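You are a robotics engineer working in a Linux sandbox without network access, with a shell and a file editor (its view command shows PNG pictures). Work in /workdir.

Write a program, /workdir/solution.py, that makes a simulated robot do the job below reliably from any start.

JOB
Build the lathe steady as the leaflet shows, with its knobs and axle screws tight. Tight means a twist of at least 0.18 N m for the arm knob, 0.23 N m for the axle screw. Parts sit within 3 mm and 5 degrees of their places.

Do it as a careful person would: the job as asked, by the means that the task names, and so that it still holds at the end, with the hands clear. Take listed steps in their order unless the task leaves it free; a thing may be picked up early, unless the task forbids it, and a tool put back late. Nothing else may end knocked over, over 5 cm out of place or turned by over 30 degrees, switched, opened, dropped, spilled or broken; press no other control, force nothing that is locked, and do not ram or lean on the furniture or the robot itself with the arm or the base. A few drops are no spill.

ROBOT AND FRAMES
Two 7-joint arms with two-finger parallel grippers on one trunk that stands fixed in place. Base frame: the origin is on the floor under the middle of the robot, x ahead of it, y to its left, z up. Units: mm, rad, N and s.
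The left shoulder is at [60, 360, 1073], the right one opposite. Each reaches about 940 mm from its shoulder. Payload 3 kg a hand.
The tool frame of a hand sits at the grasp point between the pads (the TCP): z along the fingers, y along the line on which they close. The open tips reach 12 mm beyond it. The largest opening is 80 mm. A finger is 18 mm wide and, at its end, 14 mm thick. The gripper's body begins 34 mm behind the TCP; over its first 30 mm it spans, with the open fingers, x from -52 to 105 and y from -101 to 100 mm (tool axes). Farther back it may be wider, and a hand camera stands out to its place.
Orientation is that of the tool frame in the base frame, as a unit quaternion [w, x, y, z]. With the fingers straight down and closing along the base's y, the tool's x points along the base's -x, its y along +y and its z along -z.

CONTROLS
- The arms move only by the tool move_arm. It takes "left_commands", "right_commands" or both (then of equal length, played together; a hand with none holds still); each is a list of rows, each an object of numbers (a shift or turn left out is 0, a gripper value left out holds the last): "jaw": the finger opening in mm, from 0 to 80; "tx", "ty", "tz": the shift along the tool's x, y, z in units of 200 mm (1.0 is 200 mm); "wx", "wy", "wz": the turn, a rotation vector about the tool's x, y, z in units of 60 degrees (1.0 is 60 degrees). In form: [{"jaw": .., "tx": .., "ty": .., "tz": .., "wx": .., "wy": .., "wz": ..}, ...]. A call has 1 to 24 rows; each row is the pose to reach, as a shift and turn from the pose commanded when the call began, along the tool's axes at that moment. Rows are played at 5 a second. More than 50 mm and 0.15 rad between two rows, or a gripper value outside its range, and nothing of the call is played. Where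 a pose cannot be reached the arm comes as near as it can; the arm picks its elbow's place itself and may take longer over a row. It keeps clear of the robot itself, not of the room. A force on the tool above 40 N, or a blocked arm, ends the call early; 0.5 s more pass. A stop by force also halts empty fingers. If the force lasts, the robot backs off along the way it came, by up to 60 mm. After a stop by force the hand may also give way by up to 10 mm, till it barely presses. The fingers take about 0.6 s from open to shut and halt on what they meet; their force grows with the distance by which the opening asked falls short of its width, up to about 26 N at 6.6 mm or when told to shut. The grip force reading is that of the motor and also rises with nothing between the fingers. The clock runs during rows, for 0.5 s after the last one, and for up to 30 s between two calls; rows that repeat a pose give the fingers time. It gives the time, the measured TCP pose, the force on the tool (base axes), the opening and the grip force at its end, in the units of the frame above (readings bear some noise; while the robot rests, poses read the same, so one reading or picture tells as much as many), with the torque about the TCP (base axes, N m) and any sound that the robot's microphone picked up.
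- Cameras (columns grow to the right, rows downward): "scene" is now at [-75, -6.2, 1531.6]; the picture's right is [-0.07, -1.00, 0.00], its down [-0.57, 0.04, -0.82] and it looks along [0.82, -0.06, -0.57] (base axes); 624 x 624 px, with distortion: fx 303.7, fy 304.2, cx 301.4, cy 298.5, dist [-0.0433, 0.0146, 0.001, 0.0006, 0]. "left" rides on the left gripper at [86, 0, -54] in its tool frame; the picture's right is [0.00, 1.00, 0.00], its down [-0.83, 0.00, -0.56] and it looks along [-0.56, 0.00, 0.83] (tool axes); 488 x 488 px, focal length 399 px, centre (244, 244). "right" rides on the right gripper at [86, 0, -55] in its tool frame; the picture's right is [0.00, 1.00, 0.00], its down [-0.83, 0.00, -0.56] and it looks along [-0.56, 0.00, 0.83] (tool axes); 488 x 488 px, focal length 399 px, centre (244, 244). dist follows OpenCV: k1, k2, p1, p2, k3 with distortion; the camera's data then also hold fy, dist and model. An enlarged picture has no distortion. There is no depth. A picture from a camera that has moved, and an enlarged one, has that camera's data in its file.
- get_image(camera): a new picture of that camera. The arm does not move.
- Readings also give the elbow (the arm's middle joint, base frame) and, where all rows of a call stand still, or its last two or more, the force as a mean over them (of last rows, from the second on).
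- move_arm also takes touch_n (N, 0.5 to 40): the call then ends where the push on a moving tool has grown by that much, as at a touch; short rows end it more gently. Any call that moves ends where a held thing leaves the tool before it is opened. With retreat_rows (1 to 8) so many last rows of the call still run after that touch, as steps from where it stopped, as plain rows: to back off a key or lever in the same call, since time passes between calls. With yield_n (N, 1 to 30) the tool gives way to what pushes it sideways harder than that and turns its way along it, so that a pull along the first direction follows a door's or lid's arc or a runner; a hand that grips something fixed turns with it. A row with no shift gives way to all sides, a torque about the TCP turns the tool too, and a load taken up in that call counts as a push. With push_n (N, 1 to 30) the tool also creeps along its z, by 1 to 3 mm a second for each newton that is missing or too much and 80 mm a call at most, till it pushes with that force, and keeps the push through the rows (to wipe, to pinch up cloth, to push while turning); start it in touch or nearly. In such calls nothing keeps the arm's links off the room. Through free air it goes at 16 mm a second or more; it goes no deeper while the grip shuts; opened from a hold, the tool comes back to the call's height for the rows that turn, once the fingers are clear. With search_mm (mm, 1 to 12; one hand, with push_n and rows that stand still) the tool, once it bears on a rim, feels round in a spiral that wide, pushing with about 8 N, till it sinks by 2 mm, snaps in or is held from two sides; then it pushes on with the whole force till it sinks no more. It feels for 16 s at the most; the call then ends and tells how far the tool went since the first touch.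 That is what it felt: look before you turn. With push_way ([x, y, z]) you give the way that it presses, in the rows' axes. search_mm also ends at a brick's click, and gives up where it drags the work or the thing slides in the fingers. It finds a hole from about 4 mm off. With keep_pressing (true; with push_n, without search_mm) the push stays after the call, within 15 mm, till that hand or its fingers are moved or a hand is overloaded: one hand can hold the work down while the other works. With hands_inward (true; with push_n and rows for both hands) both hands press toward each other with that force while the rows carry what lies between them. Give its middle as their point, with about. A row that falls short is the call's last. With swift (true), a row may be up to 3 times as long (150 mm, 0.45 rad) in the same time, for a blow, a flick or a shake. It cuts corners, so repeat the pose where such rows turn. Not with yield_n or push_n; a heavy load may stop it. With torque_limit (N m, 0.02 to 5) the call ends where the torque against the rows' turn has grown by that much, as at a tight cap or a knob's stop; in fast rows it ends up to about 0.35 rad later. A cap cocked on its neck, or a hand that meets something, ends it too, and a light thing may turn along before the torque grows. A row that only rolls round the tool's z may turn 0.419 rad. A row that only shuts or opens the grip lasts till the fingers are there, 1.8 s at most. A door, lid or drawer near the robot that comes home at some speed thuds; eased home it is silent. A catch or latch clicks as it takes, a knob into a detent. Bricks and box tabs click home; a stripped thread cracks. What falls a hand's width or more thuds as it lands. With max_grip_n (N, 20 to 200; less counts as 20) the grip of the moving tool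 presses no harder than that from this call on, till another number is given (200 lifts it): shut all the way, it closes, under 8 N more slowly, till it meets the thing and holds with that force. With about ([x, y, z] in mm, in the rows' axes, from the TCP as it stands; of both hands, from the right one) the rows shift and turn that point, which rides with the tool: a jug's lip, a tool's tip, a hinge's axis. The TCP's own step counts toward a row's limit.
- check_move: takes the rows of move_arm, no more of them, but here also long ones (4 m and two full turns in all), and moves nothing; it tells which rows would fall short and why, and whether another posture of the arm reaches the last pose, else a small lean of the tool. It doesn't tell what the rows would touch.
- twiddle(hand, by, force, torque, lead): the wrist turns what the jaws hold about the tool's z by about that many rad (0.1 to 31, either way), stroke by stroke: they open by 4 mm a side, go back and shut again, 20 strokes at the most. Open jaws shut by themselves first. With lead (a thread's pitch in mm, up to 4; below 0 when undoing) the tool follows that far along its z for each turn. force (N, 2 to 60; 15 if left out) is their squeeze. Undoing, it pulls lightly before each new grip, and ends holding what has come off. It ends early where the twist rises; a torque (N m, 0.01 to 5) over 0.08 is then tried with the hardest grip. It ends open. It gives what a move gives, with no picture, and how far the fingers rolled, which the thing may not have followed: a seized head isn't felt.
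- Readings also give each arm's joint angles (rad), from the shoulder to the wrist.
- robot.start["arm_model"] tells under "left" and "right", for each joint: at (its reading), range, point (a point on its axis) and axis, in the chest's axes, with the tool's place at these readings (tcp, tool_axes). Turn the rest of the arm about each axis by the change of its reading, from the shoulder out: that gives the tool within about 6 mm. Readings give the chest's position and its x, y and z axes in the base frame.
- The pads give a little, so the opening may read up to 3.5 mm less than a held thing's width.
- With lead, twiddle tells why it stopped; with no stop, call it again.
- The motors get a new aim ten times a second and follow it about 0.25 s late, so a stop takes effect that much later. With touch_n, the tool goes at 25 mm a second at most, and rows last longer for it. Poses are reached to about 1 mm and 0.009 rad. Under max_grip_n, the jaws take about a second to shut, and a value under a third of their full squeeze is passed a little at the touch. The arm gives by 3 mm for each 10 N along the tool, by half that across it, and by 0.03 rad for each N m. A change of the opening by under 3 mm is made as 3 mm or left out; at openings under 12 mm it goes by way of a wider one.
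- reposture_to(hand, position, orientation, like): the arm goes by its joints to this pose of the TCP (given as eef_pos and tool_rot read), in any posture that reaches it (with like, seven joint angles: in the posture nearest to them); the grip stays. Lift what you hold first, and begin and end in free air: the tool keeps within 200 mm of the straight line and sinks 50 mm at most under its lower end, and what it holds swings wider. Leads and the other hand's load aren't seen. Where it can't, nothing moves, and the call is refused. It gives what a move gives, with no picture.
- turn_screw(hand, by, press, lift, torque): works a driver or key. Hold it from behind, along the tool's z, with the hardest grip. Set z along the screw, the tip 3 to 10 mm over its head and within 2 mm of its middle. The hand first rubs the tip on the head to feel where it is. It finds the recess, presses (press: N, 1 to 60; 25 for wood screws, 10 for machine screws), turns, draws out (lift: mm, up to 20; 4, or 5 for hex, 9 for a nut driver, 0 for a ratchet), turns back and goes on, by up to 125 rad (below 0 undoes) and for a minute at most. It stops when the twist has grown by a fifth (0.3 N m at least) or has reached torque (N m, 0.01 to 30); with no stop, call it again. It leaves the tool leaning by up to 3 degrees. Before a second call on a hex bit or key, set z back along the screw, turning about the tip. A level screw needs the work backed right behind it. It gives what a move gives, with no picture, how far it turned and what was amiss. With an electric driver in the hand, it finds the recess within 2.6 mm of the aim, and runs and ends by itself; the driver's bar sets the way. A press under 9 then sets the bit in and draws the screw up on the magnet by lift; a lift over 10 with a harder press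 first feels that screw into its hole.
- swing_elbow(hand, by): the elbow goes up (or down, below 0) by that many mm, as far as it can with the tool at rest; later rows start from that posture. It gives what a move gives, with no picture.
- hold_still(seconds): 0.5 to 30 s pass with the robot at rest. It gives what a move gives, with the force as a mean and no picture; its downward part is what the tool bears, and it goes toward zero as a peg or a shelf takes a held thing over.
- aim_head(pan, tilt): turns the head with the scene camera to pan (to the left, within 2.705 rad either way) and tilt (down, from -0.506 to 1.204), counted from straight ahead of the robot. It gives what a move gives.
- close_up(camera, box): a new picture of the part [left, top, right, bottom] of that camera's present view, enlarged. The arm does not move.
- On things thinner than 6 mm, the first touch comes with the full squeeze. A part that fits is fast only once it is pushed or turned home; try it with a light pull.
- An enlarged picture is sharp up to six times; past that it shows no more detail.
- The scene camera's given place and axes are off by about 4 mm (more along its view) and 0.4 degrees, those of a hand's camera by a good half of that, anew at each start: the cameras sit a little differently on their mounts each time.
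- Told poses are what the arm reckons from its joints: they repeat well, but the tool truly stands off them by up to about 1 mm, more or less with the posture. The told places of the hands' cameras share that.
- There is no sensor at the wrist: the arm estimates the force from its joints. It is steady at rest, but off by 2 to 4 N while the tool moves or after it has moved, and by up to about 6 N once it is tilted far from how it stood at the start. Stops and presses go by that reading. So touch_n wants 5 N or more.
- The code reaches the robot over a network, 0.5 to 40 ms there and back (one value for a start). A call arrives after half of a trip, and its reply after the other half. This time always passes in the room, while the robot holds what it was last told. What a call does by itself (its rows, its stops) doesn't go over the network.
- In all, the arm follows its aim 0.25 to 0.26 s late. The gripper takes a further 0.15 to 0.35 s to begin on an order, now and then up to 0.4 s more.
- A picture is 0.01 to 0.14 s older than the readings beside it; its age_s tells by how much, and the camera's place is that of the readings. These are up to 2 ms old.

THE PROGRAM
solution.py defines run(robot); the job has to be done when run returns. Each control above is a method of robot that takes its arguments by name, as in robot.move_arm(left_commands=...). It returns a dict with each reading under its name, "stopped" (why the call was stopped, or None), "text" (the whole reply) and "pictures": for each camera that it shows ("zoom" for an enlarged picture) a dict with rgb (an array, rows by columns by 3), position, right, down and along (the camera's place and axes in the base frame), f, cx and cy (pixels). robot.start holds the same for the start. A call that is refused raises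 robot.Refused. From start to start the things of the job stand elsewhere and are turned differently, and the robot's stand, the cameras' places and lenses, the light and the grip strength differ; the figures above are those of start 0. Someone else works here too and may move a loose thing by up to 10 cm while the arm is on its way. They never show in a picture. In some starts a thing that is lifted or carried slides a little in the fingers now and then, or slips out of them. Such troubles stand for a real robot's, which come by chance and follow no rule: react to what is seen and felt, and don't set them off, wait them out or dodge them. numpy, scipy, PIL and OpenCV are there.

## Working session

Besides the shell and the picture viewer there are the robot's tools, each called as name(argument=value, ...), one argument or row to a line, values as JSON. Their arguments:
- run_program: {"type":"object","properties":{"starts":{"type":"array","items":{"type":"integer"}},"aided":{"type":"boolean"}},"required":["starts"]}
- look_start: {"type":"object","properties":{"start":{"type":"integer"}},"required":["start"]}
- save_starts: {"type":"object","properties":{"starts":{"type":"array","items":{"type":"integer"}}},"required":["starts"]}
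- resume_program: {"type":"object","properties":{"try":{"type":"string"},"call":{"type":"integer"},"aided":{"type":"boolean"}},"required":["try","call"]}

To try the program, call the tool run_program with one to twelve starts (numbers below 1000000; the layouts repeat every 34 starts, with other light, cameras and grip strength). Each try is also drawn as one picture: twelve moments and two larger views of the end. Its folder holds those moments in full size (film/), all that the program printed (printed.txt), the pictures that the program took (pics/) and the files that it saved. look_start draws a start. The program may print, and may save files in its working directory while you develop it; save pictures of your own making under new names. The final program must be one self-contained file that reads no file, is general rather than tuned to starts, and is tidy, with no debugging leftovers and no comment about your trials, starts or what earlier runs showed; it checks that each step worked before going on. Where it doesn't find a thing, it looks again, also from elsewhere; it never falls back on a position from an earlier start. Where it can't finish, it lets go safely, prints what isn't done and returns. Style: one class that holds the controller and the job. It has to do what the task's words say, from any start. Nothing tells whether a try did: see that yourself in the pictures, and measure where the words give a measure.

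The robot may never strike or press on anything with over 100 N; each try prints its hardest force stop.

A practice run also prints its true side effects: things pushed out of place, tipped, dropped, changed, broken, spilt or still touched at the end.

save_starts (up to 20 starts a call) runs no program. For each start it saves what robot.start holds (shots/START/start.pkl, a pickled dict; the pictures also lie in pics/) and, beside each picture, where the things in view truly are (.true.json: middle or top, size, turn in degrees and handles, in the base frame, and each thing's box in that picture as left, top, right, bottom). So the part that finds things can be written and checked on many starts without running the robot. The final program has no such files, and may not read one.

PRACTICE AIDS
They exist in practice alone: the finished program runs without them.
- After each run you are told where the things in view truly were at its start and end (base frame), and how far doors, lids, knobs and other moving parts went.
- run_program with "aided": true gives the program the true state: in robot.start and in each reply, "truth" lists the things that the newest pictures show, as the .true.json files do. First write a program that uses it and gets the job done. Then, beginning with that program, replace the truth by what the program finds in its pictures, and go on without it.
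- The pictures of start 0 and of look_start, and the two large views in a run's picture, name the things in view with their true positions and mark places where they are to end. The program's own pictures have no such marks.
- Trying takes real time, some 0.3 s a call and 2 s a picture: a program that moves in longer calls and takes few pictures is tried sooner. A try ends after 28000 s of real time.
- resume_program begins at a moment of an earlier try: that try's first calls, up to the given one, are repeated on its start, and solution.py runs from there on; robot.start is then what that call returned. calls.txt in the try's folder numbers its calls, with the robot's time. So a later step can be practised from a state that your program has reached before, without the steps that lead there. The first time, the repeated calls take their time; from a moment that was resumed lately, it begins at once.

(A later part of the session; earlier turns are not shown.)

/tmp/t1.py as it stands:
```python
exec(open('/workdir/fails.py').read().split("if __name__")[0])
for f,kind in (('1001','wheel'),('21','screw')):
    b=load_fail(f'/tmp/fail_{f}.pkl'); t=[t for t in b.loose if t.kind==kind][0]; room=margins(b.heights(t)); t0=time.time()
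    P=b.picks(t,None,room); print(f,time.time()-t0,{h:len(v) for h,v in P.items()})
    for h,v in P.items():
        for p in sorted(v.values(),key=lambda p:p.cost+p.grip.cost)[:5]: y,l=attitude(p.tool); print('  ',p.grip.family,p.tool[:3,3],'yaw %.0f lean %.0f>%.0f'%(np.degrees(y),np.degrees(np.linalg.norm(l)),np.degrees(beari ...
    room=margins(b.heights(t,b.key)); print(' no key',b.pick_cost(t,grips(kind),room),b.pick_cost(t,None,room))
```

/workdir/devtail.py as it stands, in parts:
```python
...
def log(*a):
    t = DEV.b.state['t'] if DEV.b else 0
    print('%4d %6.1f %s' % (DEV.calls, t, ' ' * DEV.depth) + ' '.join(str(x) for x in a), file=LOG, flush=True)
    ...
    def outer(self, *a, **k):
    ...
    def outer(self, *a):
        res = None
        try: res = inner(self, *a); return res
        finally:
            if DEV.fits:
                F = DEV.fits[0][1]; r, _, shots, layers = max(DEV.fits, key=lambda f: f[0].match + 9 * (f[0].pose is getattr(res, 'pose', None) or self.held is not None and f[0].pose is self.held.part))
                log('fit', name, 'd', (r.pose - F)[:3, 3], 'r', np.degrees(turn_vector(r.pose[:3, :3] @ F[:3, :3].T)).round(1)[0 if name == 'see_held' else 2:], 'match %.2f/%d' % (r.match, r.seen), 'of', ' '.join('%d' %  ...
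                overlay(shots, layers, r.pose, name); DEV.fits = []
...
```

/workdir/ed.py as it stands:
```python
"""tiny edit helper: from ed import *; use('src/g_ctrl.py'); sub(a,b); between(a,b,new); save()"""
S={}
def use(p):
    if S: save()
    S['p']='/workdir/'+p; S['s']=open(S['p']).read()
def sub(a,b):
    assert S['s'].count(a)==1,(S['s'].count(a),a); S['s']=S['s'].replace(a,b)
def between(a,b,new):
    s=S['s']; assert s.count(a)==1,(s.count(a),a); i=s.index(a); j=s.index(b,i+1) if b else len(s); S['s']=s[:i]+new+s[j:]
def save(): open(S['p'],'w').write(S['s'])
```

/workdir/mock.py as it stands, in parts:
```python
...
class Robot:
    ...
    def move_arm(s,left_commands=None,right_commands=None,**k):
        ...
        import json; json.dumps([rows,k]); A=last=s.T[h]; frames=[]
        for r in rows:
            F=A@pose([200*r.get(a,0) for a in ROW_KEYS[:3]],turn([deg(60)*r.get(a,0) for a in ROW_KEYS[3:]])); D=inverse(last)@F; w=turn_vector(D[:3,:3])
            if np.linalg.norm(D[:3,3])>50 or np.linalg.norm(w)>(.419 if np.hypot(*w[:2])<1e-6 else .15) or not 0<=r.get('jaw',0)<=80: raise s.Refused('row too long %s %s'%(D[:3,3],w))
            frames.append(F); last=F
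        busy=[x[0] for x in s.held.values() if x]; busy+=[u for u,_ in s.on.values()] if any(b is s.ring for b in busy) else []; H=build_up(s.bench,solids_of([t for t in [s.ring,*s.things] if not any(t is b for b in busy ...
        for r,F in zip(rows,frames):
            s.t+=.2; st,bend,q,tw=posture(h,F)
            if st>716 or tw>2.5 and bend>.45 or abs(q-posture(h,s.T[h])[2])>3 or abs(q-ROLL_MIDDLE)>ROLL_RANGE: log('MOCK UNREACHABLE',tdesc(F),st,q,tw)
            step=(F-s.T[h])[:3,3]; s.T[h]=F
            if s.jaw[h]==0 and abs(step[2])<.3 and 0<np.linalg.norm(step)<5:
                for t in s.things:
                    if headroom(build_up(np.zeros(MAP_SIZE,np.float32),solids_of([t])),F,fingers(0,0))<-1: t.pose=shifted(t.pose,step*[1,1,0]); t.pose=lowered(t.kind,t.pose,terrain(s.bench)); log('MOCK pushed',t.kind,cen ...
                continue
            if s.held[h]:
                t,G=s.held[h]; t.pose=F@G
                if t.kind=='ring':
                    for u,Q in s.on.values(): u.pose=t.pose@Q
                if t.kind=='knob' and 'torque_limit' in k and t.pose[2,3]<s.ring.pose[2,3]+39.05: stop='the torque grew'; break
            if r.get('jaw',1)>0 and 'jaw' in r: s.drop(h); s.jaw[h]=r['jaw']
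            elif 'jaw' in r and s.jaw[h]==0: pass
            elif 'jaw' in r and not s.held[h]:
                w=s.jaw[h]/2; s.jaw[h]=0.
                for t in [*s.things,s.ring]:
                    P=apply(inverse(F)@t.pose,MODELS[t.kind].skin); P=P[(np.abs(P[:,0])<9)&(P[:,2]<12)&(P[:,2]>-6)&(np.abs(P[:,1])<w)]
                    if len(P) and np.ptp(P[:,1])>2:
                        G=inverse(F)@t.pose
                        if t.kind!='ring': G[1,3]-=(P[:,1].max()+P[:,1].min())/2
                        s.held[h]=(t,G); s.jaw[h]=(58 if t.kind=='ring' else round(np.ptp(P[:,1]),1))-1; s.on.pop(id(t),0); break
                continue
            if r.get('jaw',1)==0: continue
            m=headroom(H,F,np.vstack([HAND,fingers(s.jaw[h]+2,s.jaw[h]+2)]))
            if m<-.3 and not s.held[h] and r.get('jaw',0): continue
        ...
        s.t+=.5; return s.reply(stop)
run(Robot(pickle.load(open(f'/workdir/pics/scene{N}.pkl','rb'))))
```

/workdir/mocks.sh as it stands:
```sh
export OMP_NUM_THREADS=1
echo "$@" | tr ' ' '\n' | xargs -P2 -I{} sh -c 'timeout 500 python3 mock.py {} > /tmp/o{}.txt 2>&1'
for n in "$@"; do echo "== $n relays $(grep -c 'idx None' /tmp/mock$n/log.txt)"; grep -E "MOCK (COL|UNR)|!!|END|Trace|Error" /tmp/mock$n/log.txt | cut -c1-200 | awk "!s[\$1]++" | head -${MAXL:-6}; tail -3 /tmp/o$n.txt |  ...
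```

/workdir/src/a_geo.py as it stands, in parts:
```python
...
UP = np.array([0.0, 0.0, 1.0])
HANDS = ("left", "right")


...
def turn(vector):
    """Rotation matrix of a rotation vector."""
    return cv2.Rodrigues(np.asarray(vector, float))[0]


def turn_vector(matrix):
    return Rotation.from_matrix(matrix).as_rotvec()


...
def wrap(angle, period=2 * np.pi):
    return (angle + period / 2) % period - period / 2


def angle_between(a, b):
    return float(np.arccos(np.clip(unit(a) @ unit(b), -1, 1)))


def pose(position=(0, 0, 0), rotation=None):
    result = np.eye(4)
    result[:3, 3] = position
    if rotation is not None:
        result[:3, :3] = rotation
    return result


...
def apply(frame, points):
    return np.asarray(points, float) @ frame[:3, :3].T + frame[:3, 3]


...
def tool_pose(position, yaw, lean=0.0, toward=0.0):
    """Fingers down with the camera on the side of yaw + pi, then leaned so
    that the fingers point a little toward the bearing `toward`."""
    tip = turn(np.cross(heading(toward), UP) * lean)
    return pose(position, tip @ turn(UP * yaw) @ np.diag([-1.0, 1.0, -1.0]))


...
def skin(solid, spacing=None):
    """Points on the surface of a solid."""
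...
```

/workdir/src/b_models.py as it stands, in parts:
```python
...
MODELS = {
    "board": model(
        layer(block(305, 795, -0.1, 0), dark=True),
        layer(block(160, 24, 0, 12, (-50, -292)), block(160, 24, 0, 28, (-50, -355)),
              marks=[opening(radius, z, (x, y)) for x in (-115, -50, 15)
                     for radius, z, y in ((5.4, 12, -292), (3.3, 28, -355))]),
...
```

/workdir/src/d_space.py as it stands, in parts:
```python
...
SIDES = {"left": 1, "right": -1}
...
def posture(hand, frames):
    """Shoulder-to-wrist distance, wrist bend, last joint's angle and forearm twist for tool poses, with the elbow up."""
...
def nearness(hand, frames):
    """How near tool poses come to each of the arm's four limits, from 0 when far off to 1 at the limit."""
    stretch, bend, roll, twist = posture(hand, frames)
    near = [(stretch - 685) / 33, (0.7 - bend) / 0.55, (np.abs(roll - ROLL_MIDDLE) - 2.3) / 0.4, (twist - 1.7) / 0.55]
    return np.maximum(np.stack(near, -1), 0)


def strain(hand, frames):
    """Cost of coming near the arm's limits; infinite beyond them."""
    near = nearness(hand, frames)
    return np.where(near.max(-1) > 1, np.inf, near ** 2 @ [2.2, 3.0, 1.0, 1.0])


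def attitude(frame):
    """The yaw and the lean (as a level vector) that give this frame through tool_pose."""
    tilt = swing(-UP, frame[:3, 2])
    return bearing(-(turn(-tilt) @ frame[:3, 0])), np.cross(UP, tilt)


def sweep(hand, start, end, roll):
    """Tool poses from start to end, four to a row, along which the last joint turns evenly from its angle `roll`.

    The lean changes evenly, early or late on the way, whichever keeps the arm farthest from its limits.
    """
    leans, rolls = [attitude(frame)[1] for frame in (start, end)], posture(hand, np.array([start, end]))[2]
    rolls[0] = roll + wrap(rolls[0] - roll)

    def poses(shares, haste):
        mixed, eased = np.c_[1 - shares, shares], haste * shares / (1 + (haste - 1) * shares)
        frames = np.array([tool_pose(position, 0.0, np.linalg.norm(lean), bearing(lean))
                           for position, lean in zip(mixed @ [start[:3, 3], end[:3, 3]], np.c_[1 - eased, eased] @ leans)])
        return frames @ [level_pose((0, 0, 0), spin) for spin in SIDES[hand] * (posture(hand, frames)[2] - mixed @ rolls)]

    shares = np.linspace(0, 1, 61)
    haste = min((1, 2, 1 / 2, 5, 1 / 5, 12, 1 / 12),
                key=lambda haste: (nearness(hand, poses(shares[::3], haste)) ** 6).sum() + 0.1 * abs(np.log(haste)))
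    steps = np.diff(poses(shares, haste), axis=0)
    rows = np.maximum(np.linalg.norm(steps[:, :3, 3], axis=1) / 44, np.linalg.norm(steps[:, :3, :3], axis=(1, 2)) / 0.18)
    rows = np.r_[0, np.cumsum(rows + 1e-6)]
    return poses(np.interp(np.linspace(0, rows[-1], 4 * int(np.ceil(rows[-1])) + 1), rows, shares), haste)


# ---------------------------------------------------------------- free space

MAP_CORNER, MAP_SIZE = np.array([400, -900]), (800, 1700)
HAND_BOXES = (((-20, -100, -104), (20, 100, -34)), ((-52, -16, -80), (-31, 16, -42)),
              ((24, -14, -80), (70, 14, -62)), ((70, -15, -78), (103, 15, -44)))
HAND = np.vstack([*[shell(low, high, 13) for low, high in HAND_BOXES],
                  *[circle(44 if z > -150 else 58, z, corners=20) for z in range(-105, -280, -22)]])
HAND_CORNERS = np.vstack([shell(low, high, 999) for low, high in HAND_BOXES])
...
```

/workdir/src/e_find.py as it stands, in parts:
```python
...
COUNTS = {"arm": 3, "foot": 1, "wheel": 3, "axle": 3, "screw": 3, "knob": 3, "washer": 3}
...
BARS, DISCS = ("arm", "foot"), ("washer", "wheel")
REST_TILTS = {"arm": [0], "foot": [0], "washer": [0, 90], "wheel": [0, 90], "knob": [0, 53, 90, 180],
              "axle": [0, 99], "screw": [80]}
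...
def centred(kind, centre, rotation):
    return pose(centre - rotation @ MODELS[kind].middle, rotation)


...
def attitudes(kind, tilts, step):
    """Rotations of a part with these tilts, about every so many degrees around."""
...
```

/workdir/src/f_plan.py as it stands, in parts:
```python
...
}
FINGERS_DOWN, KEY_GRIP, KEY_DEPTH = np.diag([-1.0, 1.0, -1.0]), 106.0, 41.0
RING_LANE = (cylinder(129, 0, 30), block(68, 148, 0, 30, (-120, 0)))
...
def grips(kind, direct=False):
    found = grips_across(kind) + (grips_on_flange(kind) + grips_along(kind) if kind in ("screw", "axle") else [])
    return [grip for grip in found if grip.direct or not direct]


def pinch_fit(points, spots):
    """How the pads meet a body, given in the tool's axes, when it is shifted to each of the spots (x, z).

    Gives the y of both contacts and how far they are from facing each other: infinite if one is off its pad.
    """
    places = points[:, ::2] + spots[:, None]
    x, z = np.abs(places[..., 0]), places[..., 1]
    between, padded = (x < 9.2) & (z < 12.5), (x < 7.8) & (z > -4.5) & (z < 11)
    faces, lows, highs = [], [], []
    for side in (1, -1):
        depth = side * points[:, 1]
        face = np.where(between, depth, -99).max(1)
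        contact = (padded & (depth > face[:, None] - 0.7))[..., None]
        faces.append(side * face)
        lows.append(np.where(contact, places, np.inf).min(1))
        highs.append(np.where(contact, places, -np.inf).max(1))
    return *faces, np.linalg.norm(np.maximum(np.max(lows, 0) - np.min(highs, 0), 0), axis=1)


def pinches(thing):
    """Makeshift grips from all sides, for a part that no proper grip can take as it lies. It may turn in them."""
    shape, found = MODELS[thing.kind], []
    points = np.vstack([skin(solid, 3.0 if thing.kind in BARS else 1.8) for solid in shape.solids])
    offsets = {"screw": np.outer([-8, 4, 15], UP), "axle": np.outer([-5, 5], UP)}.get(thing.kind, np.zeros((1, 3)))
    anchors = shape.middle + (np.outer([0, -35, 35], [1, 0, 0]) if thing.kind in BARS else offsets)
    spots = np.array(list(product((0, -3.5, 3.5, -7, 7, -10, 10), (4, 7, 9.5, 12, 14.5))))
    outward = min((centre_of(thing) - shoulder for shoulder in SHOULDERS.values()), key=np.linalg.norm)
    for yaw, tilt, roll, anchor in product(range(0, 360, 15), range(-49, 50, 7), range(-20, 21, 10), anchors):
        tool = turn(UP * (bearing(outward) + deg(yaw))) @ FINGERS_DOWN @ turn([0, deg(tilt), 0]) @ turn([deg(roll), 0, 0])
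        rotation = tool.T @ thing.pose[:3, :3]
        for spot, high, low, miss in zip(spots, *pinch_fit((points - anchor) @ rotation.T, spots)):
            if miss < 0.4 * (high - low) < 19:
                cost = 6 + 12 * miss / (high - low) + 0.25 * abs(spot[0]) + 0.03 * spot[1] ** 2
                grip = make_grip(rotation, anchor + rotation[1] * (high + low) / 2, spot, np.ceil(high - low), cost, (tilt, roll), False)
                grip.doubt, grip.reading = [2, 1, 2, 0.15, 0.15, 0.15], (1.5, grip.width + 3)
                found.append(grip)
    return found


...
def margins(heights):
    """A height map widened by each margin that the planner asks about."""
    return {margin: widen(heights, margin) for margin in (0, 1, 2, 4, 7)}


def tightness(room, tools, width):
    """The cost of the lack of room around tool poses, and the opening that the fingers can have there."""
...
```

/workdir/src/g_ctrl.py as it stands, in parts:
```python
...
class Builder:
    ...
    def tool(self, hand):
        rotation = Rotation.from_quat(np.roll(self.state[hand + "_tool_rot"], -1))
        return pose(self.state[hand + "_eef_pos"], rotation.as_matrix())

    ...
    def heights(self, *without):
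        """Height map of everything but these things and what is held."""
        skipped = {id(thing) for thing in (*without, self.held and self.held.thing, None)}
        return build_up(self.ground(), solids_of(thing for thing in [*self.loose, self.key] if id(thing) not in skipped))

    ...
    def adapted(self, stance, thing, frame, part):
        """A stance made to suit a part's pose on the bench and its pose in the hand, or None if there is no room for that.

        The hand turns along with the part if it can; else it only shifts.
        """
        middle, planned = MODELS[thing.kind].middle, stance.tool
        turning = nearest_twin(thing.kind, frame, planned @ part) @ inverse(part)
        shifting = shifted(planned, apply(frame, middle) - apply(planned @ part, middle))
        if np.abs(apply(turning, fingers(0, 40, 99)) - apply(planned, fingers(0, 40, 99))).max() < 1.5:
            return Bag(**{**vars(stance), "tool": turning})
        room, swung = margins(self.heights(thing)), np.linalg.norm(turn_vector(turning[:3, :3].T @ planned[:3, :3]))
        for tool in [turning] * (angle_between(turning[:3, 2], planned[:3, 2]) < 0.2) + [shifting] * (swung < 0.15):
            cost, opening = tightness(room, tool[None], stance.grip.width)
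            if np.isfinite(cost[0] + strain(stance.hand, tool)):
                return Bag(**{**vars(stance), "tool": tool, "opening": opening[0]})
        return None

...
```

```bash
cd /workdir; cat > /tmp/e.py <<'E'
from ed import *
use('src/f_plan.py')
between('    places = points[:, ::2] + spots[:, None]','def pinches(','''    x, y, z = points.T.astype(np.float32)
    x, z = (own + shifts[:, None] for own, shifts in zip((x, z), spots.T.astype(np.float32)))
    between, padded = (np.abs(x) < 9.2) & (z < 12.5), (np.abs(x) < 7.8) & (z > -4.5) & (z < 11)
    high, low = np.where(between, y, -99).max(1), np.where(between, y, 99).min(1)
    contacts = [padded & (y > high[:, None] - 0.7), padded & (y < low[:, None] + 0.7)]
    misses = [np.where(contacts, place, np.inf).min(2).max(0) - np.where(contacts, place, -np.inf).max(2).min(0) for place in (x, z)]
    return high, low, np.hypot(*np.maximum(misses, 0))


''')
sub('''    points = np.vstack([skin(solid, 3.0 if thing.kind in BARS else 1.8) for solid in shape.solids])
''','''    points = np.vstack([skin(solid, max(2.0, solid.half[:2].max() / 14)) for solid in shape.solids])
''')
sub('''        rotation = tool.T @ thing.pose[:3, :3]
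''','''        rotation = tool.T @ thing.pose[:3, :3]
        if (HAND_CORNERS @ tool[2]).min() < -30:
            continue
''')
save()
E
PYTHONPATH=. python3 /tmp/e.py; python3 /tmp/t1.py; python3 - <<'E'
exec(open('/workdir/dbg.py').read())
for k in COUNTS:
    t=time.time(); n=len(pinches(Bag(kind=k,pose=centred(k,np.array([800,0,760.]),attitudes(k,REST_TILTS[k][:1],90)[0])))); print(k,n,time.time()-t)
E
```

```text
1001 2.222907304763794 {'right': 2}
   (-21, 0) [ 909.21 -463.61  759.26] yaw -22 lean 21>-22 12.516445622257736 14.057500000000001 43.0 38.0 [-7.   0.  14.5]
   (21, 0) [ 909.21 -463.61  759.26] yaw 158 lean 21>-22 12.83708349186882 14.057500000000001 43.0 38.0 [ 7.   0.  14.5]
 no key inf 21.724045512338794
21 2.6141340732574463 {'right': 2}
   (-21, 10) [ 808.63 -384.69  767.91] yaw -3 lean 23>-27 6.8458912442302955 14.807500000000001 20.0 8.0 [-11.75  16.88  15.38]
   (-21, 10) [ 808.71 -387.34  767.72] yaw 12 lean 23>-12 11.257348305880317 17.20129596710205 18.0 10.0 [-15.16  14.7   16.89]
 no key 11.144665981785122 8.471348687049277
arm 23814 2.042738437652588
foot 13264 2.3134450912475586
wheel 50892 1.9993696212768555
axle 55060 2.127453565597534
screw 44389 2.201141595840454
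knob 45852 2.1865110397338867
washer 45120 1.3130781650543213
```

```bash
cd /workdir; sed -i "s/if st>716 or/if st>719.4 or/; s#run(Robot(pickle.load(open(f'/workdir/pics/scene{N}.pkl','rb'))))#run(Robot(pickle.load(open(f'/workdir/gen/{N}.pkl','rb'))))#" mock.py; time ./mocks.sh 1018 1001 1011 1017 1004 1005
```

```text
== 1018 relays 4
 193  283.3   !! pick TypeError("can't multiply sequence by non-int of type 'numpy.bool'")
TypeError: can't multiply sequence by non-int of type 'numpy.bool'
    for tool in [turning] * (angle_between(turning[:3, 2], planned[:3, 2]) < 0.2) + [shifting] * (swung < 0.15):
                                                                                    ~~~~~~~~~~~^~~~~~~~~~~~~~~~
TypeError: can't multiply sequence by non-int of type 'numpy.bool'
== 1001 relays 10
 504  795.5   MOCK UNREACHABLE [ 613.1 -510.7  865.2] yaw-168 lean24>-16 480.0388229766811 1.3146740308050777 0.5330687428836038
 505  800.8   MOCK UNREACHABLE [ 613.  -510.8  865.2] yaw145 lean24>-16 469.9990899461298 2.242590219255902 0.6053369011549938
 506  806.1   MOCK UNREACHABLE [ 612.8 -511.5  865.2] yaw115 lean24>-14 507.40556324657837 2.263928725466677 0.30133873197132477
 507  811.4   MOCK UNREACHABLE [ 612.7 -512.1  865.2] yaw122 lean25>-13 474.61371396190816 -3.738573491731878 0.4644917910591469
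 508  816.7   MOCK UNREACHABLE [ 612.3 -513.1  865.2] yaw21 lean25>-10 536.5241811978494 -2.8749529565862 0.05709510993852767
 605  953.0   MOCK COLLISION -2.1 [ 797.9 -370.9  765.4] yaw-7 lean16>-7
== 1011 relays 9
 700 1085.5   MOCK COLLISION -0.9 [ 662.3 -355.9  765.5] yaw30 lean26>30
 795 1391.1 END undone [] real 105 cpu 104
== 1017 relays 8
 688 1075.5   !! pick RuntimeError('the screw is not in the fingers')
 721 1114.1   !! pick RuntimeError('the screw is not in the fingers')
 844 1450.6 END undone [] real 112 cpu 110
== 1004 relays 8
 641 1011.2   !! pick RuntimeError('the screw is not in the fingers')
 669 1048.1   !! pick RuntimeError('the screw is not in the fingers')
 697 1084.8   !! pick RuntimeError('the screw is not in the fingers')
 725 1121.7   !! pick RuntimeError('the screw is not in the fingers')
 753 1158.4   !! pick RuntimeError('the screw is not in the fingers')
 781 1195.3   !! pick RuntimeError('the screw is not in the fingers')
== 1005 relays 7
 561  864.0   !! pick TypeError("can't multiply sequence by non-int of type 'numpy.bool'")
TypeError: can't multiply sequence by non-int of type 'numpy.bool'
    for tool in [turning] * (angle_between(turning[:3, 2], planned[:3, 2]) < 0.2) + [shifting] * (swung < 0.15):
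                                                                                    ~~~~~~~~~~~^~~~~~~~~~~~~~~~
TypeError: can't multiply sequence by non-int of type 'numpy.bool'
real	4m27.049s
user	8m29.437s
sys	0m2.964s
```

```bash
cd /workdir; grep -n -B14 -A6 "MOCK UNREACH" /tmp/mock1001/log.txt | cut -c1-260 | head -44; echo; grep -B14 -m2 "not in the fingers" /tmp/mock1004/log.txt | cut -c1-260 | tail -34
```

```text
313- 488  772.8   fit see_held d [-0.33 -0.02  0.08] r [ 0.  -0.2 -0. ] match 0.94/65 of 
314- 489  772.8   fit sight_ring d [0.05 0.04 0.  ] r [0.] match 0.98/779 of 
315- 489  772.8   fit seat_in d [-0.01 -0.06  0.  ] r [ 0. -0.  0.] match 0.99/114
316- 492  776.7    lower right off [-0.05 -0.07 -0.49] rot 0.0 F [0, 0, 0] str 680
317- 492  776.7   <insert True 
318- 495  779.7    fit sight_ring d [-0.04 -0.03  0.01] r [0.] match 0.97/988 of 
319- 495  779.7    fit seat_in d [-0.01 -0.04  0.  ] r [ 0. -0.  0.] match 0.98/163
320- 495  779.7    fit see_seated d [0.   0.01 0.03] r [-1.2] match 0.97/79 of 
321- 495  779.7 >add axle
322- 495  779.7  <plan PLAN idx None cost 18.2 | axle [ 678.2 -318.7  759.6] tilt99.0>89 yaw-18.8 m0.99 | pick right [ 678.4 -292.   765.3] yaw89 lean35>-90 g(63, 0)[-9.8  0.  25.5] open17 | put right [ 605.9 -534.8  766.2] yaw29 lean62>29 g(63, 0)[-9.8  0.  2
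323- 497  782.0   seen axle [ 678.2 -318.7  759.6] tilt99.0>89 yaw-18.2 m0.99 d [-0.07  0.03  0.  ]
324- 500  786.3   lower right off [-0.01 -0.04 -0.05] rot 0.0 F [0, 0, 0] str 583
325- 501  787.2   shut 10.8
326- 502  789.3  <pick True 
327: 504  795.5   MOCK UNREACHABLE [ 613.1 -510.7  865.2] yaw-168 lean24>-16 480.0388229766811 1.3146740308050777 0.5330687428836038
328: 504  795.5   MOCK UNREACHABLE [ 613.1 -510.8  865.2] yaw153 lean24>-16 471.09732513408323 2.095780348401779 0.5965423828100357
329: 505  800.8   MOCK UNREACHABLE [ 613.  -510.8  865.2] yaw145 lean24>-16 469.9990899461298 2.242590219255902 0.6053369011549938
330: 505  800.8   MOCK UNREACHABLE [ 613.  -510.8  865.2] yaw138 lean24>-16 468.71818476776446 -3.8910097262584067 0.6160043743694843
331: 505  800.8   MOCK UNREACHABLE [ 613.  -510.8  865.2] yaw130 lean24>-16 467.661523333638 -3.7443500257298226 0.6251560285646824
332: 506  806.1   MOCK UNREACHABLE [ 612.8 -511.5  865.2] yaw115 lean24>-14 507.40556324657837 2.263928725466677 0.30133873197132477
333: 506  806.1   MOCK UNREACHABLE [ 612.8 -511.5  865.2] yaw107 lean24>-14 506.12685606335936 -3.870471833320665 0.30637061664108733
334: 506  806.1   MOCK UNREACHABLE [ 612.8 -511.6  865.2] yaw100 lean24>-14 504.88530571396564 -3.7223246012350293 0.31146597333846887
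335: 507  811.4   MOCK UNREACHABLE [ 612.7 -512.1  865.2] yaw122 lean25>-13 474.61371396190816 -3.738573491731878 0.4644917910591469
336: 508  816.7   MOCK UNREACHABLE [ 612.3 -513.1  865.2] yaw21 lean25>-10 536.5241811978494 -2.8749529565862 0.05709510993852767
337- 512  828.4   fit see_held d [-0.13 -0.02  0.22] r [ 0.   0.1 -0. ] match 0.90/72 of 
338- 515  832.7   lower right off [-0.05  0.01  0.01] rot 0.0 F [0, 0, 0] str 480
339- 515  832.7   MOCK rest axle fall 1.1 tilt 0.1
340- 517  835.7  <plan PLAN idx 2 cost 4.7 | axle [ 614.4 -529.8  739.9] tilt0.0>-125 yaw30.0 m0.99 | pick right [ 614.4 -529.8  766.9] yaw0 lean0>54 g(0, 0)[ 0.  0. 27.] open28 | put right [677.3 -48.  799.9] yaw57 lean0>26 g(0, 0)[ 0.  0. 27.] open28 
341- 521  840.6   seen axle [ 613.9 -529.8  739.9] tilt0.0>18 yaw29.2 m0.99 d [-0.43  0.07  0.01]
342- 524  844.9   lower right off [ 0.06 -0.03  0.06] rot 0.0 F [0, 0, 0] str 501

 620  982.0 >add screw
 620  982.0  <plan PLAN idx None cost 10.2 | screw [ 648.1 -395.6  752. ] tilt80.0>-176 yaw-114.6 m1.00 | pick right [ 632.  -396.5  764.4] yaw3 lean19>-176 g(-99, 0)[ 9.4  0.  18. ] open21 | put right [ 637.4 -376.2  767.5] yaw59 lean19>-120 g(-99, 0)[ 9.4  0
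 622  985.7   seen screw [ 648.  -395.7  751.9] tilt80.0>-176 yaw-111.0 m1.00 d [-0.13 -0.08 -0.04]
 625  990.0   lower right off [ 0.01 -0.03 -0.01] rot 0.0 F [0, 0, 0] str 563
 626  990.9   shut 4.7
 627  993.0  <pick True 
 629  995.5   fit see_held d [-0.01  0.02 -0.04] r [ 0.1  0.1 -0.2] match 0.63/98 of 
 632  999.8   lower right off [-0.   -0.05 -0.04] rot 0.0 F [0, 0, 0] str 537
 632  999.8   MOCK rest screw fall 3.1 tilt 80.1
 634 1002.8  <plan PLAN idx 1 cost 7.3 | screw [ 645.4 -362.3  752.1] tilt80.0>-119 yaw60.5 m1.00 | pick right [ 633.9 -382.3  765.2] yaw60 lean25>60 g(-54, 0)[ 8.9  0.  25. ] open21 | put right [ 734.6 -128.9  819.4] yaw146 lean54>-33 g(-54, 0)[ 8.9  0.  25. 
 636 1005.1   seen screw [ 645.2 -362.8  752.1] tilt80.0>-120 yaw68.4 m1.00 d [-0.28 -0.44  0.  ]
 639 1009.4   lower right off [0.01 0.02 0.07] rot 0.0 F [0, 0, 0] str 494
 640 1010.3   shut 7.0
 640 1010.3   MOCK rest screw fall 0.0 tilt 80.0
 641 1011.2   !! pick RuntimeError('the screw is not in the fingers')
--
 662 1037.5  stock: ring [ 719.3 -168.8  749.3] tilt0.0>-135 yaw-63.1 key [ 864.7 -440.   752.3] tilt0.1>34 yaw89.9 missing {}
 662 1037.5      arm
 662 1037.5      foot
 662 1037.5      wheel
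 662 1037.5      axle
 662 1037.5      screw [ 767 -568  747] t79 m1.00; [ 635 -380  756] t80 m1.00;
 662 1037.5      knob
 662 1037.5      washer
 662 1037.5 >add screw
 662 1037.5  <plan PLAN idx 1 cost 13.4 | screw [ 645.8 -362.6  752.1] tilt80.0>-120 yaw10.5 m1.00 | pick right [ 634.2 -382.5  765.2] yaw59 lean26>59 g(-54, 0)[ 8.9  0.  25. ] open21 | put right [ 734.7 -128.9  819.4] yaw146 lean54>-33 g(-54, 0)[ 8.9  0.  25.
 664 1042.0   seen screw [ 645.5 -363.   752.1] tilt80.0>-120 yaw10.2 m1.00 d [-0.24 -0.46  0.  ]
 667 1046.3   lower right off [-0.06 -0.07  0.02] rot 0.0 F [0, 0, 0] str 495
 668 1047.2   shut 7.0
 668 1047.2   MOCK rest screw fall -0.0 tilt 80.0
 669 1048.1   !! pick RuntimeError('the screw is not in the fingers')
```

```bash
cd /workdir; cat > /tmp/t1.py <<'E'
exec(open('/workdir/dbg.py').read())
P=np.vstack([skin(s,.5) for s in MODELS['screw'].solids])
def gap(g):
    Q=apply(g.part,P); Q=Q[np.abs(Q[:,1])>3.2]; return np.maximum(np.abs(Q[:,0])-9,Q[:,2]-12).min()
for g in sorted(grips('screw',True),key=lambda g:(g.family,g.cost)): print(g.family,g.tool[:3,3],'gap %.1f cost %.1f rise %.1f'%(gap(g),g.cost,g.rise))
G=[gap(g) for g in grips('screw') if g.across]; print(len(G),np.histogram(G,[-9,-.5,0,.5,1,1.5,99]))
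E
python3 /tmp/t1.py | awk 'NR%1==0' | head -90; grep -h "plan PLAN idx [012].*screw" runs/02[56]*/log.txt | sed 's/.*pick/pick/' | cut -c1-90
```

```text
(-63, 0) [ 5.35  0.   23.22] gap 0.6 cost 2.2 rise 27.0
(-63, 0) [ 6.95  0.   24.04] gap 0.6 cost 2.3 rise 26.5
(-63, 0) [ 5.35  0.   22.22] gap 1.5 cost 2.4 rise 28.0
(-63, 0) [ 6.95  0.   23.04] gap 1.5 cost 2.4 rise 27.2
(-63, 0) [ 3.12  0.   22.09] gap 0.6 cost 2.6 rise 28.2
(-63, 0) [ 5.35  0.   21.22] gap 2.4 cost 2.7 rise 29.0
(-63, 0) [ 6.95  0.   22.04] gap 2.4 cost 2.7 rise 28.2
(-63, 0) [ 3.12  0.   21.09] gap 1.5 cost 2.8 rise 29.2
(-63, 0) [ 6.71  0.   22.55] gap 1.8 cost 2.9 rise 27.7
(-63, 0) [ 8.46  0.   23.81] gap 1.5 cost 3.0 rise 26.5
(-63, 0) [ 8.46  0.   24.81] gap 0.6 cost 3.0 rise 26.5
(-63, 0) [ 4.48  0.   21.42] gap 1.8 cost 3.1 rise 28.9
(-63, 0) [ 8.46  0.   22.81] gap 2.4 cost 3.1 rise 27.5
(-63, 0) [ 6.71  0.   21.55] gap 2.7 cost 3.2 rise 28.7
(-63, 0) [ 4.48  0.   20.42] gap 2.7 cost 3.3 rise 29.9
(-63, 0) [ 8.31  0.   23.37] gap 1.8 cost 3.4 rise 26.9
(-63, 0) [ 6.71  0.   20.55] gap 3.6 cost 3.4 rise 29.7
(-63, 0) [ 8.31  0.   22.37] gap 2.7 cost 3.5 rise 27.9
(-63, 0) [ 8.31  0.   21.37] gap 3.6 cost 3.8 rise 28.9
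(-63, 0) [ 9.8   0.   23.49] gap 2.4 cost 3.9 rise 26.8
(-63, 0) [ 8.31  0.   20.37] gap 4.5 cost 4.1 rise 29.9
(-63, 0) [ 9.83  0.   22.14] gap 3.6 cost 4.6 rise 28.1
(-63, 0) [ 9.67  0.   20.7 ] gap 4.8 cost 5.3 rise 29.6
(-54, 0) [ 4.85  0.   22.03] gap -0.1 cost 2.8 rise 29.1
(-54, 0) [ 6.31  0.   23.08] gap -0.1 cost 2.8 rise 28.0
(-54, 0) [ 7.69  0.   24.08] gap -0.1 cost 3.0 rise 27.1
(-54, 0) [ 6.62  0.   22.6 ] gap 0.5 cost 3.3 rise 28.5
(-54, 0) [ 8.9   0.   24.97] gap -0.1 cost 3.6 rise 26.5
(-54, 0) [ 8.07  0.   23.66] gap 0.5 cost 3.7 rise 27.5
(-54, 0) [ 6.62  0.   21.6 ] gap 1.3 cost 3.8 rise 29.5
(-54, 0) [ 8.07  0.   22.66] gap 1.3 cost 4.0 rise 28.5
(-54, 0) [ 8.07  0.   21.66] gap 2.1 cost 4.3 rise 29.5
(-54, 0) [ 8.38  0.   21.17] gap 2.6 cost 5.0 rise 30.0
(-54, 0) [ 9.45  0.   21.66] gap 2.9 cost 5.0 rise 29.5
(-45, 0) [ 7.64  0.   21.89] gap 0.2 cost 4.4 rise 29.8
(-45, 0) [ 8.84  0.   23.1 ] gap 0.2 cost 4.7 rise 28.6
(-45, 0) [ 8.49  0.   22.5 ] gap 0.3 cost 5.0 rise 29.1
(45, 0) [-7.64  0.   21.89] gap 0.2 cost 5.9 rise 29.8
(45, 0) [-8.84  0.   23.1 ] gap 0.2 cost 6.2 rise 28.6
(45, 0) [-8.49  0.   22.5 ] gap 0.3 cost 6.5 rise 29.1
(54, 0) [-4.85  0.   22.03] gap -0.1 cost 4.3 rise 29.1
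(54, 0) [-6.31  0.   23.08] gap -0.1 cost 4.3 rise 28.0
(54, 0) [-7.69  0.   24.08] gap -0.1 cost 4.5 rise 27.1
(54, 0) [-6.62  0.   22.6 ] gap 0.5 cost 4.8 rise 28.5
(54, 0) [-8.9   0.   24.97] gap -0.1 cost 5.1 rise 26.5
(54, 0) [-8.07  0.   23.66] gap 0.5 cost 5.2 rise 27.5
(54, 0) [-6.62  0.   21.6 ] gap 1.3 cost 5.3 rise 29.5
(54, 0) [-8.07  0.   22.66] gap 1.3 cost 5.5 rise 28.5
(54, 0) [-8.07  0.   21.66] gap 2.1 cost 5.8 rise 29.5
(54, 0) [-8.38  0.   21.17] gap 2.6 cost 6.5 rise 30.0
(54, 0) [-9.45  0.   21.66] gap 2.9 cost 6.5 rise 29.5
(63, 0) [-5.35  0.   23.22] gap 0.6 cost 3.7 rise 27.0
(63, 0) [-6.95  0.   24.04] gap 0.6 cost 3.8 rise 26.5
(63, 0) [-5.35  0.   22.22] gap 1.5 cost 3.9 rise 28.0
(63, 0) [-6.95  0.   23.04] gap 1.5 cost 3.9 rise 27.2
(63, 0) [-3.12  0.   22.09] gap 0.6 cost 4.1 rise 28.2
(63, 0) [-5.35  0.   21.22] gap 2.4 cost 4.2 rise 29.0
(63, 0) [-6.95  0.   22.04] gap 2.4 cost 4.2 rise 28.2
(63, 0) [-3.12  0.   21.09] gap 1.5 cost 4.3 rise 29.2
(63, 0) [-6.71  0.   22.55] gap 1.8 cost 4.4 rise 27.7
(63, 0) [-8.46  0.   23.81] gap 1.5 cost 4.5 rise 26.5
(63, 0) [-8.46  0.   24.81] gap 0.6 cost 4.5 rise 26.5
(63, 0) [-4.48  0.   21.42] gap 1.8 cost 4.6 rise 28.9
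(63, 0) [-8.46  0.   22.81] gap 2.4 cost 4.6 rise 27.5
(63, 0) [-6.71  0.   21.55] gap 2.7 cost 4.7 rise 28.7
(63, 0) [-4.48  0.   20.42] gap 2.7 cost 4.8 rise 29.9
(63, 0) [-8.31  0.   23.37] gap 1.8 cost 4.9 rise 26.9
(63, 0) [-6.71  0.   20.55] gap 3.6 cost 4.9 rise 29.7
(63, 0) [-8.31  0.   22.37] gap 2.7 cost 5.0 rise 27.9
(63, 0) [-8.31  0.   21.37] gap 3.6 cost 5.3 rise 28.9
(63, 0) [-9.8   0.   23.49] gap 2.4 cost 5.4 rise 26.8
(63, 0) [-8.31  0.   20.37] gap 4.5 cost 5.6 rise 29.9
(63, 0) [-9.83  0.   22.14] gap 3.6 cost 6.1 rise 28.1
(63, 0) [-9.67  0.   20.7 ] gap 4.8 cost 6.8 rise 29.6
1230 (array([   0,   20,   50,   60,   60, 1040]), array([-9. , -0.5,  0. ,  0.5,  1. ,  1.5, 99. ]))
pick right [ 692.9 -507.4  755.7] yaw59 lean25>59 g(-54, 0)[ 8.9  0.  25. ] open21 | put r
pick right [ 695.8 -506.2  755.3] yaw150 lean16>150 g(-63, 0)[ 8.5  0.  24.8] open21 | put
pick right [ 695.4 -507.4  755.4] yaw148 lean15>148 g(-63, 0)[ 8.5  0.  23.8] open21 | put
pick right [ 801.5 -477.8  754.4] yaw61 lean13>61 g(-63, 0)[ 6.9  0.  24. ] open21 | put r
pick right [ 802.7 -478.   755. ] yaw62 lean16>62 g(-63, 0)[ 8.5  0.  23.8] open21 | put r
pick right [ 696.4 -257.1  764.4] yaw120 lean17>120 g(-63, 0)[ 8.5  0.  24.8] open21 | put
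pick right [ 636.9 -506.5  755.2] yaw150 lean17>150 g(-63, 0)[ 8.5  0.  23.8] open21 | put
pick right [ 635.8 -482.8  755.9] yaw89 lean25>89 g(-54, 0)[ 8.9  0.  25. ] open21 | put r
pick right [ 665.2 -305.1  765.6] yaw121 lean25>-58 g(54, 0)[-8.9  0.  25. ] open13 | put 
pick right [ 634.7 -256.4  765.2] yaw90 lean16>90 g(-63, 0)[ 8.5  0.  24.8] open21 | put r
pick right [ 693.4 -482.   756.7] yaw59 lean25>59 g(-54, 0)[ 8.9  0.  25. ] open21 | put r
pick right [ 696.  -255.3  763.8] yaw120 lean17>120 g(-63, 0)[ 8.5  0.  23.8] open21 | put
pick right [ 696.7 -256.3  763.9] yaw119 lean16>119 g(-63, 0)[ 8.5  0.  23.8] open21 | put
pick right [ 621.1 -281.1  765.2] yaw53 lean25>-126 g(54, 0)[-8.9  0.  25. ] open21 | put 
pick right [ 614.6 -501.5  755.9] yaw94 lean25>-85 g(54, 0)[-8.9  0.  25. ] open21 | put r
pick right [ 677.9 -498.7  755. ] yaw171 lean13>171 g(-63, 0)[ 6.9  0.  24. ] open21 | put
pick right [ 678.9 -499.6  756.1] yaw171 lean15>171 g(-63, 0)[ 8.5  0.  24.8] open21 | put
```

```bash
cd /workdir; grep -h -A4 "plan PLAN idx [012].*screw" runs/02[56]*/log.txt | grep shut | awk '{printf $4" "}'; cat > /tmp/e.py <<'E'
from ed import *
use('src/d_space.py')
between('def sweep(','# ---------------------------------------------------------------- free space','''def sweep(hand, start, end, roll):
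    """Tool poses from start to end, four to a row, along which the last joint turns evenly from its angle `roll`.

    The lean changes evenly, early or late, and may dip on the way: whichever keeps the arm farthest from its limits.
    """
    leans, rolls = [attitude(frame)[1] for frame in (start, end)], posture(hand, np.array([start, end]))[2]
    rolls[0] = roll + wrap(rolls[0] - roll)

    def poses(shares, haste, dip):
        mixed, eased = np.c_[1 - shares, shares], haste * shares / (1 + (haste - 1) * shares)
        lean = np.c_[1 - eased, eased] @ leans * (1 - 4 * dip * eased * (1 - eased))[:, None]
        frames = np.tile(np.eye(4), (len(shares), 1, 1))
        frames[:, :3, 3] = mixed @ [start[:3, 3], end[:3, 3]]
        frames[:, :3, :3] = Rotation.from_rotvec(np.cross(lean, UP)).as_matrix() @ FINGERS_DOWN
        spins = SIDES[hand] * (posture(hand, frames)[2] - mixed @ rolls)
        frames[:, :3, :3] = frames[:, :3, :3] @ Rotation.from_rotvec(np.outer(spins, UP)).as_matrix()
        return frames

    def demerit(style):
        return (nearness(hand, poses(shares, *style)) ** 6).mean() + 0.001 * (abs(np.log(style[0])) + style[1])

    shares = np.linspace(0, 1, 61)
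    style = min(product((1, 2, 1 / 2, 5, 1 / 5, 12, 1 / 12), (0, 0.5, 1)), key=demerit)
    steps = np.diff(poses(shares, *style), axis=0)
    rows = np.maximum(np.linalg.norm(steps[:, :3, 3], axis=1) / 44, np.linalg.norm(steps[:, :3, :3], axis=(1, 2)) / 0.18)
    rows = np.r_[0, np.cumsum(rows + 1e-6)]
    return poses(np.interp(np.linspace(0, rows[-1], 4 * int(np.ceil(rows[-1])) + 1), rows, shares), *style)


''')
use('src/f_plan.py')
sub('FINGERS_DOWN, KEY_GRIP, KEY_DEPTH = np.diag([-1.0, 1.0, -1.0]), 106.0, 41.0','KEY_GRIP, KEY_DEPTH = 106.0, 41.0')
use('src/a_geo.py')
sub('''HANDS = ("left", "right")
''','''FINGERS_DOWN = np.diag([-1.0, 1.0, -1.0])
HANDS = ("left", "right")
''')
sub('tip @ turn(UP * yaw) @ np.diag([-1.0, 1.0, -1.0]))','tip @ turn(UP * yaw) @ FINGERS_DOWN)')
use('src/g_ctrl.py')
sub('''        room, swung = margins(self.heights(thing)), np.linalg.norm(turn_vector(turning[:3, :3].T @ planned[:3, :3]))
        for tool in [turning] * (angle_between(turning[:3, 2], planned[:3, 2]) < 0.2) + [shifting] * (swung < 0.15):
            cost, opening = tightness(room, tool[None], stance.grip.width)
            if np.isfinite(cost[0] + strain(stance.hand, tool)):
''','''        room, swung = margins(self.heights(thing)), np.linalg.norm(turn_vector(turning[:3, :3].T @ planned[:3, :3]))
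        for tool, fair in ((turning, angle_between(turning[:3, 2], planned[:3, 2]) < 0.2), (shifting, swung < 0.15)):
            cost, opening = tightness(room, tool[None], stance.grip.width)
            if fair and np.isfinite(cost[0] + strain(stance.hand, tool)):
''')
save()
s=open('mock.py').read()
s=s.replace("P=P[(np.abs(P[:,0])<9)&(P[:,2]<12)&","P=P[(np.abs(P[:,0])<8.4)&(P[:,2]<11.5)&").replace("MODELS[t.kind].skin); P=P[(np.abs","np.vstack([skin(q,1.5) for q in MODELS[t.kind].solids])); P=P[(np.abs")
open('mock.py','w').write(s)
E
PYTHONPATH=. python3 /tmp/e.py;  time ./mocks.sh 1018 1001 1004 1005 21 2010
```

```text
3.1 3.4 3.4 3.5 3.5 3.7 3.4 3.1 3.4 3.7 3.5 3.7 3.6 3.4 == 1018 relays 7
 757 1349.1 END undone [] real 91 cpu 90
== 1001 relays 10
 601  925.8   MOCK COLLISION -2.1 [ 798.  -371.   765.4] yaw-7 lean17>-7
 817 1432.9 END undone [] real 85 cpu 84
== 1004 relays 9
 795 1414.1 END undone [] real 91 cpu 89
== 1005 relays 9
 801 1406.5 END undone [] real 88 cpu 88
== 21 relays 4
 378  611.8    !! confirm RuntimeError('the knob does not sit on its seat')
 502  750.0  !! add RuntimeError('no knob is in sight')
 626  888.0  !! add RuntimeError('no knob is in sight')
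 750 1026.0  !! add RuntimeError('no knob is in sight')
 874 1164.0  !! add RuntimeError('no knob is in sight')
 998 1302.0  !! add RuntimeError('no knob is in sight')
== 2010 relays 5
 387  604.3   MOCK COLLISION -0.8 [ 573.8 -132.9  762.1] yaw41 lean8>-147
 406  632.8    !! confirm RuntimeError('the knob does not sit on its seat')
 530  763.4  !! add RuntimeError('no knob is in sight')
 654  894.0  !! add RuntimeError('no knob is in sight')
 778 1024.6  !! add RuntimeError('no knob is in sight')
 902 1155.2  !! add RuntimeError('no knob is in sight')
real	6m21.997s
user	12m23.163s
sys	0m3.763s
```

```bash
cd /workdir; grep -B34 -m1 "does not sit" /tmp/mock21/log.txt | cut -c1-230; echo; grep -B28 -m1 "does not sit" /tmp/mock2010/log.txt | cut -c1-230; grep -B4 -m1 "MOCK COL" /tmp/mock1001/log.txt | cut -c1-250
```

```text
 337  544.2 >add knob
 337  544.2  <plan PLAN idx None cost 13.2 | knob [825.3  87.7 763.4] tilt90.0>94 yaw-175.3 m0.75 | pick left [823.2 112.8 769.2] yaw-85 lean27>-85 g(-63, 30)[ 5.  -2.9 25.2] open47 | put left [609.  117.1 775.2] yaw-150 lean62>29
 340  550.4   seen knob [825.3  88.2 763.4] tilt90.0>94 yaw-175.3 m0.95 d [0.02 0.51 0.01]
 343  554.7   lower left off [-0.07  0.03  0.03] rot 0.0 F [0, 0, 0] str 697
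 344  555.6   shut 30.6
 345  557.7  <pick True 
 347  562.6   fit see_held d [-0.36  0.04  0.4 ] r [-0.  -0.  -0.1] match 0.87/127 of 
 350  566.7   lower left off [ 0.06 -0.04  0.01] rot 0.0 F [0, 0, 0] str 509
 350  566.7   MOCK rest knob fall 10.0 tilt 179.9
 352  569.7  <plan PLAN idx 1 cost 3.7 | knob [614.  120.  749.2] tilt0.0>-44 yaw-120.0 m0.75 | pick right [614.  120.  768.2] yaw60 lean0>135 g(0, 0)[ 0.  0. 19.] open44 | put right [779.5 -43.4 807.2] yaw56 lean0>-29 g(0, 0)[ 0.
 356  579.6   seen knob [612.  115.5 749.2] tilt0.0>57 yaw-121.4 m0.38 d [-2.   -4.52 -0.  ]
 360  584.8   lower right off [-0.04  0.04 -0.03] rot 0.0 F [0, 0, 0] str 647
 361  585.7   shut 27.5
 362  587.8  <pick True 
 362  587.8  >mount 1
 364  589.9   fit see_held d [-4.94 -0.01  9.07] r [ 0.3 -0.  -0.8] match 0.59/143 of 28 25 58 57 57 28 58
 365  589.9   fit sight_ring d [0.09 0.2  0.01] r [0.1] match 0.99/625 of 
 365  589.9   fit seat_in d [-0.06 -0.04  0.  ] r [ 0. -0.  0.] match 0.97/237
 368  593.0    lower right off [ 0.04  0.03 -0.56] rot 0.0 F [0, 0, 0] str 700
 368  593.0   <insert True 
 369  594.9   * move_arm {'push_n': 5} [779.5 -43.1 812.5] yaw-81 lean0>53 F [0, 0, 0] Tz 0 w 27.5 None ['']
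 369  594.9   MOCK rest knob fall 44.3 tilt 180.0
 372  597.9    fit sight_ring d [-0.04  0.02 -0.03] r [0.] match 0.87/849 of 
 372  597.9    fit seat_in d [-0.08 -0.02  0.  ] r [ 0. -0. -0.] match 0.61/237
 372  597.9    fit see_seated d [ 0.08 -0.06  3.54] r [41.] match 0.07/97 of 4 4 5 3 6 7
 374  603.0    fit sight_ring d [0.03 0.03 0.  ] r [-0.] match 0.84/533 of 
 374  603.0    fit seat_in d [-0.1  -0.13  0.  ] r [ 0. -0. -0.] match 0.50/244
 374  603.0    fit see_seated d [0.12 0.11 4.24] r [14.7] match 0.12/90 of 6 8 8 11 5 3
 376  606.5    fit sight_ring d [-0.09 -0.08  0.02] r [0.] match 0.86/584 of 
 376  606.5    fit seat_in d [-0.09 -0.05  0.  ] r [ 0. -0.  0.] match 0.60/220
 376  606.5    fit see_seated d [0.24 0.14 4.39] r [39.5] match 0.10/94 of 5 4 3 4 4 9
 378  611.8    fit sight_ring d [0.01 0.05 0.01] r [-0.] match 0.86/688 of 
 378  611.8    fit seat_in d [-0.03 -0.06  0.  ] r [ 0. -0. -0.] match 0.61/221
 378  611.8    fit see_seated d [-0.15  0.09  4.52] r [19.9] match 0.08/94 of 6 6 6 7 6 4
 378  611.8    !! confirm RuntimeError('the knob does not sit on its seat')

 377  586.6   lower left off [ 0.06 -0.02  0.01] rot 0.0 F [0, 0, 0] str 586
 377  586.6   MOCK rest knob fall 9.5 tilt 179.8
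 379  589.6  <plan PLAN idx 0 cost 5.2 | knob [ 577.  -130.   740.3] tilt0.0>0 yaw-150.0 m0.75 | pick right [ 577.  -130.   762.3] yaw29 lean0>180 g(0, 0)[ 0.  0. 22.] open44 | put right [ 766.2 -143.2  810.2] yaw56 lean0>-165 g(0
 384  600.4   seen knob [ 571.2 -134.6  740.3] tilt8.3>32 yaw-138.4 m0.43 d [-4.53 -3.78 -0.07]
 387  604.3   MOCK COLLISION -0.8 [ 573.8 -132.9  762.1] yaw41 lean8>-147
 388  606.0   lower right off [-0.03  0.03  0.03] rot 0.0 F [0, 0, 0] str 512
 389  606.9   shut 27.6
 390  609.0  <pick True 
 390  609.0  >mount 0
 392  610.9   fit see_held d [-8.46 -0.31  7.89] r [ 1.  -7.4 -0.7] match 0.70/130 of 22 69
 393  610.9   fit sight_ring d [0.02 0.16 0.02] r [-0.] match 0.98/601 of 
 393  610.9   fit seat_in d [-0.02  0.06  0.  ] r [-0. -0.  0.] match 0.98/199
 396  614.0    lower right off [ 0.05  0.03 -0.52] rot 0.0 F [0, 0, 0] str 671
 396  614.0   <insert True 
 397  615.9   * move_arm {'push_n': 5} [ 763.8 -146.8  824.2] yaw-85 lean7>-130 F [0, 0, 0] Tz 0 w 27.6 None ['']
 397  615.9   MOCK rest knob fall 54.2 tilt 165.1
 400  618.9    fit sight_ring d [-0.06 -0.15  0.03] r [0.1] match 0.80/401 of 79 79 80 79 38
 400  618.9    fit seat_in d [-0.04  0.13  0.  ] r [-0. -0.  0.] match 0.62/260
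 400  618.9    fit see_seated d [-0.06 -0.31  2.94] r [40.3] match 0.09/94 of 6 4 5 8 8 8
 402  624.0    fit sight_ring d [ 0.17  0.05 -0.01] r [-0.1] match 0.86/763 of 
 402  624.0    fit seat_in d [-0.02  0.07  0.  ] r [-0. -0.  0.] match 0.59/222
 402  624.0    fit see_seated d [-0.38  0.3   4.08] r [12.7] match 0.08/91 of 7 6 2 7 4 4
 404  627.5    fit sight_ring d [-0.04  0.04  0.03] r [0.] match 0.83/507 of 
 404  627.5    fit seat_in d [-0.04  0.1   0.  ] r [-0. -0. -0.] match 0.61/241
 404  627.5    fit see_seated d [ 0.11 -0.09  3.99] r [39.7] match 0.09/94 of 7 4 3 7 6 8
 406  632.8    fit sight_ring d [-0.12 -0.08 -0.02] r [0.1] match 0.89/898 of 
 406  632.8    fit seat_in d [-0.01  0.06  0.  ] r [-0. -0. -0.] match 0.56/236
 406  632.8    fit see_seated d [-0.13 -0.02  0.39] r [-0.8] match 0.16/90 of 16 14 10 10 11 12
 406  632.8    !! confirm RuntimeError('the knob does not sit on its seat')
 597  920.3    fit see_seated d [-0.04 -0.03  0.05] r [-1.4] match 0.80/146 of 
 597  920.3 >add screw
 597  920.3  <plan PLAN idx 1 cost 14.8 | screw [ 819.5 -373.6  751.7] tilt80.0>172 yaw-151.8 m1.00 | pick right [ 798.3 -370.9  765.5] yaw-7 lean17>-7 g(-63, 0)[ 9.8  0.  23.5] open10 | put right [732.5 -12.  817.6] yaw162 lean63>-17 g(-63, 0)[ 9.8 
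 599  923.2   seen screw [ 819.2 -373.7  751.7] tilt80.0>172 yaw-153.7 m1.00 d [-0.3 -0.1  0. ]
 601  925.8   MOCK COLLISION -2.1 [ 798.  -371.   765.4] yaw-7 lean17>-7
```

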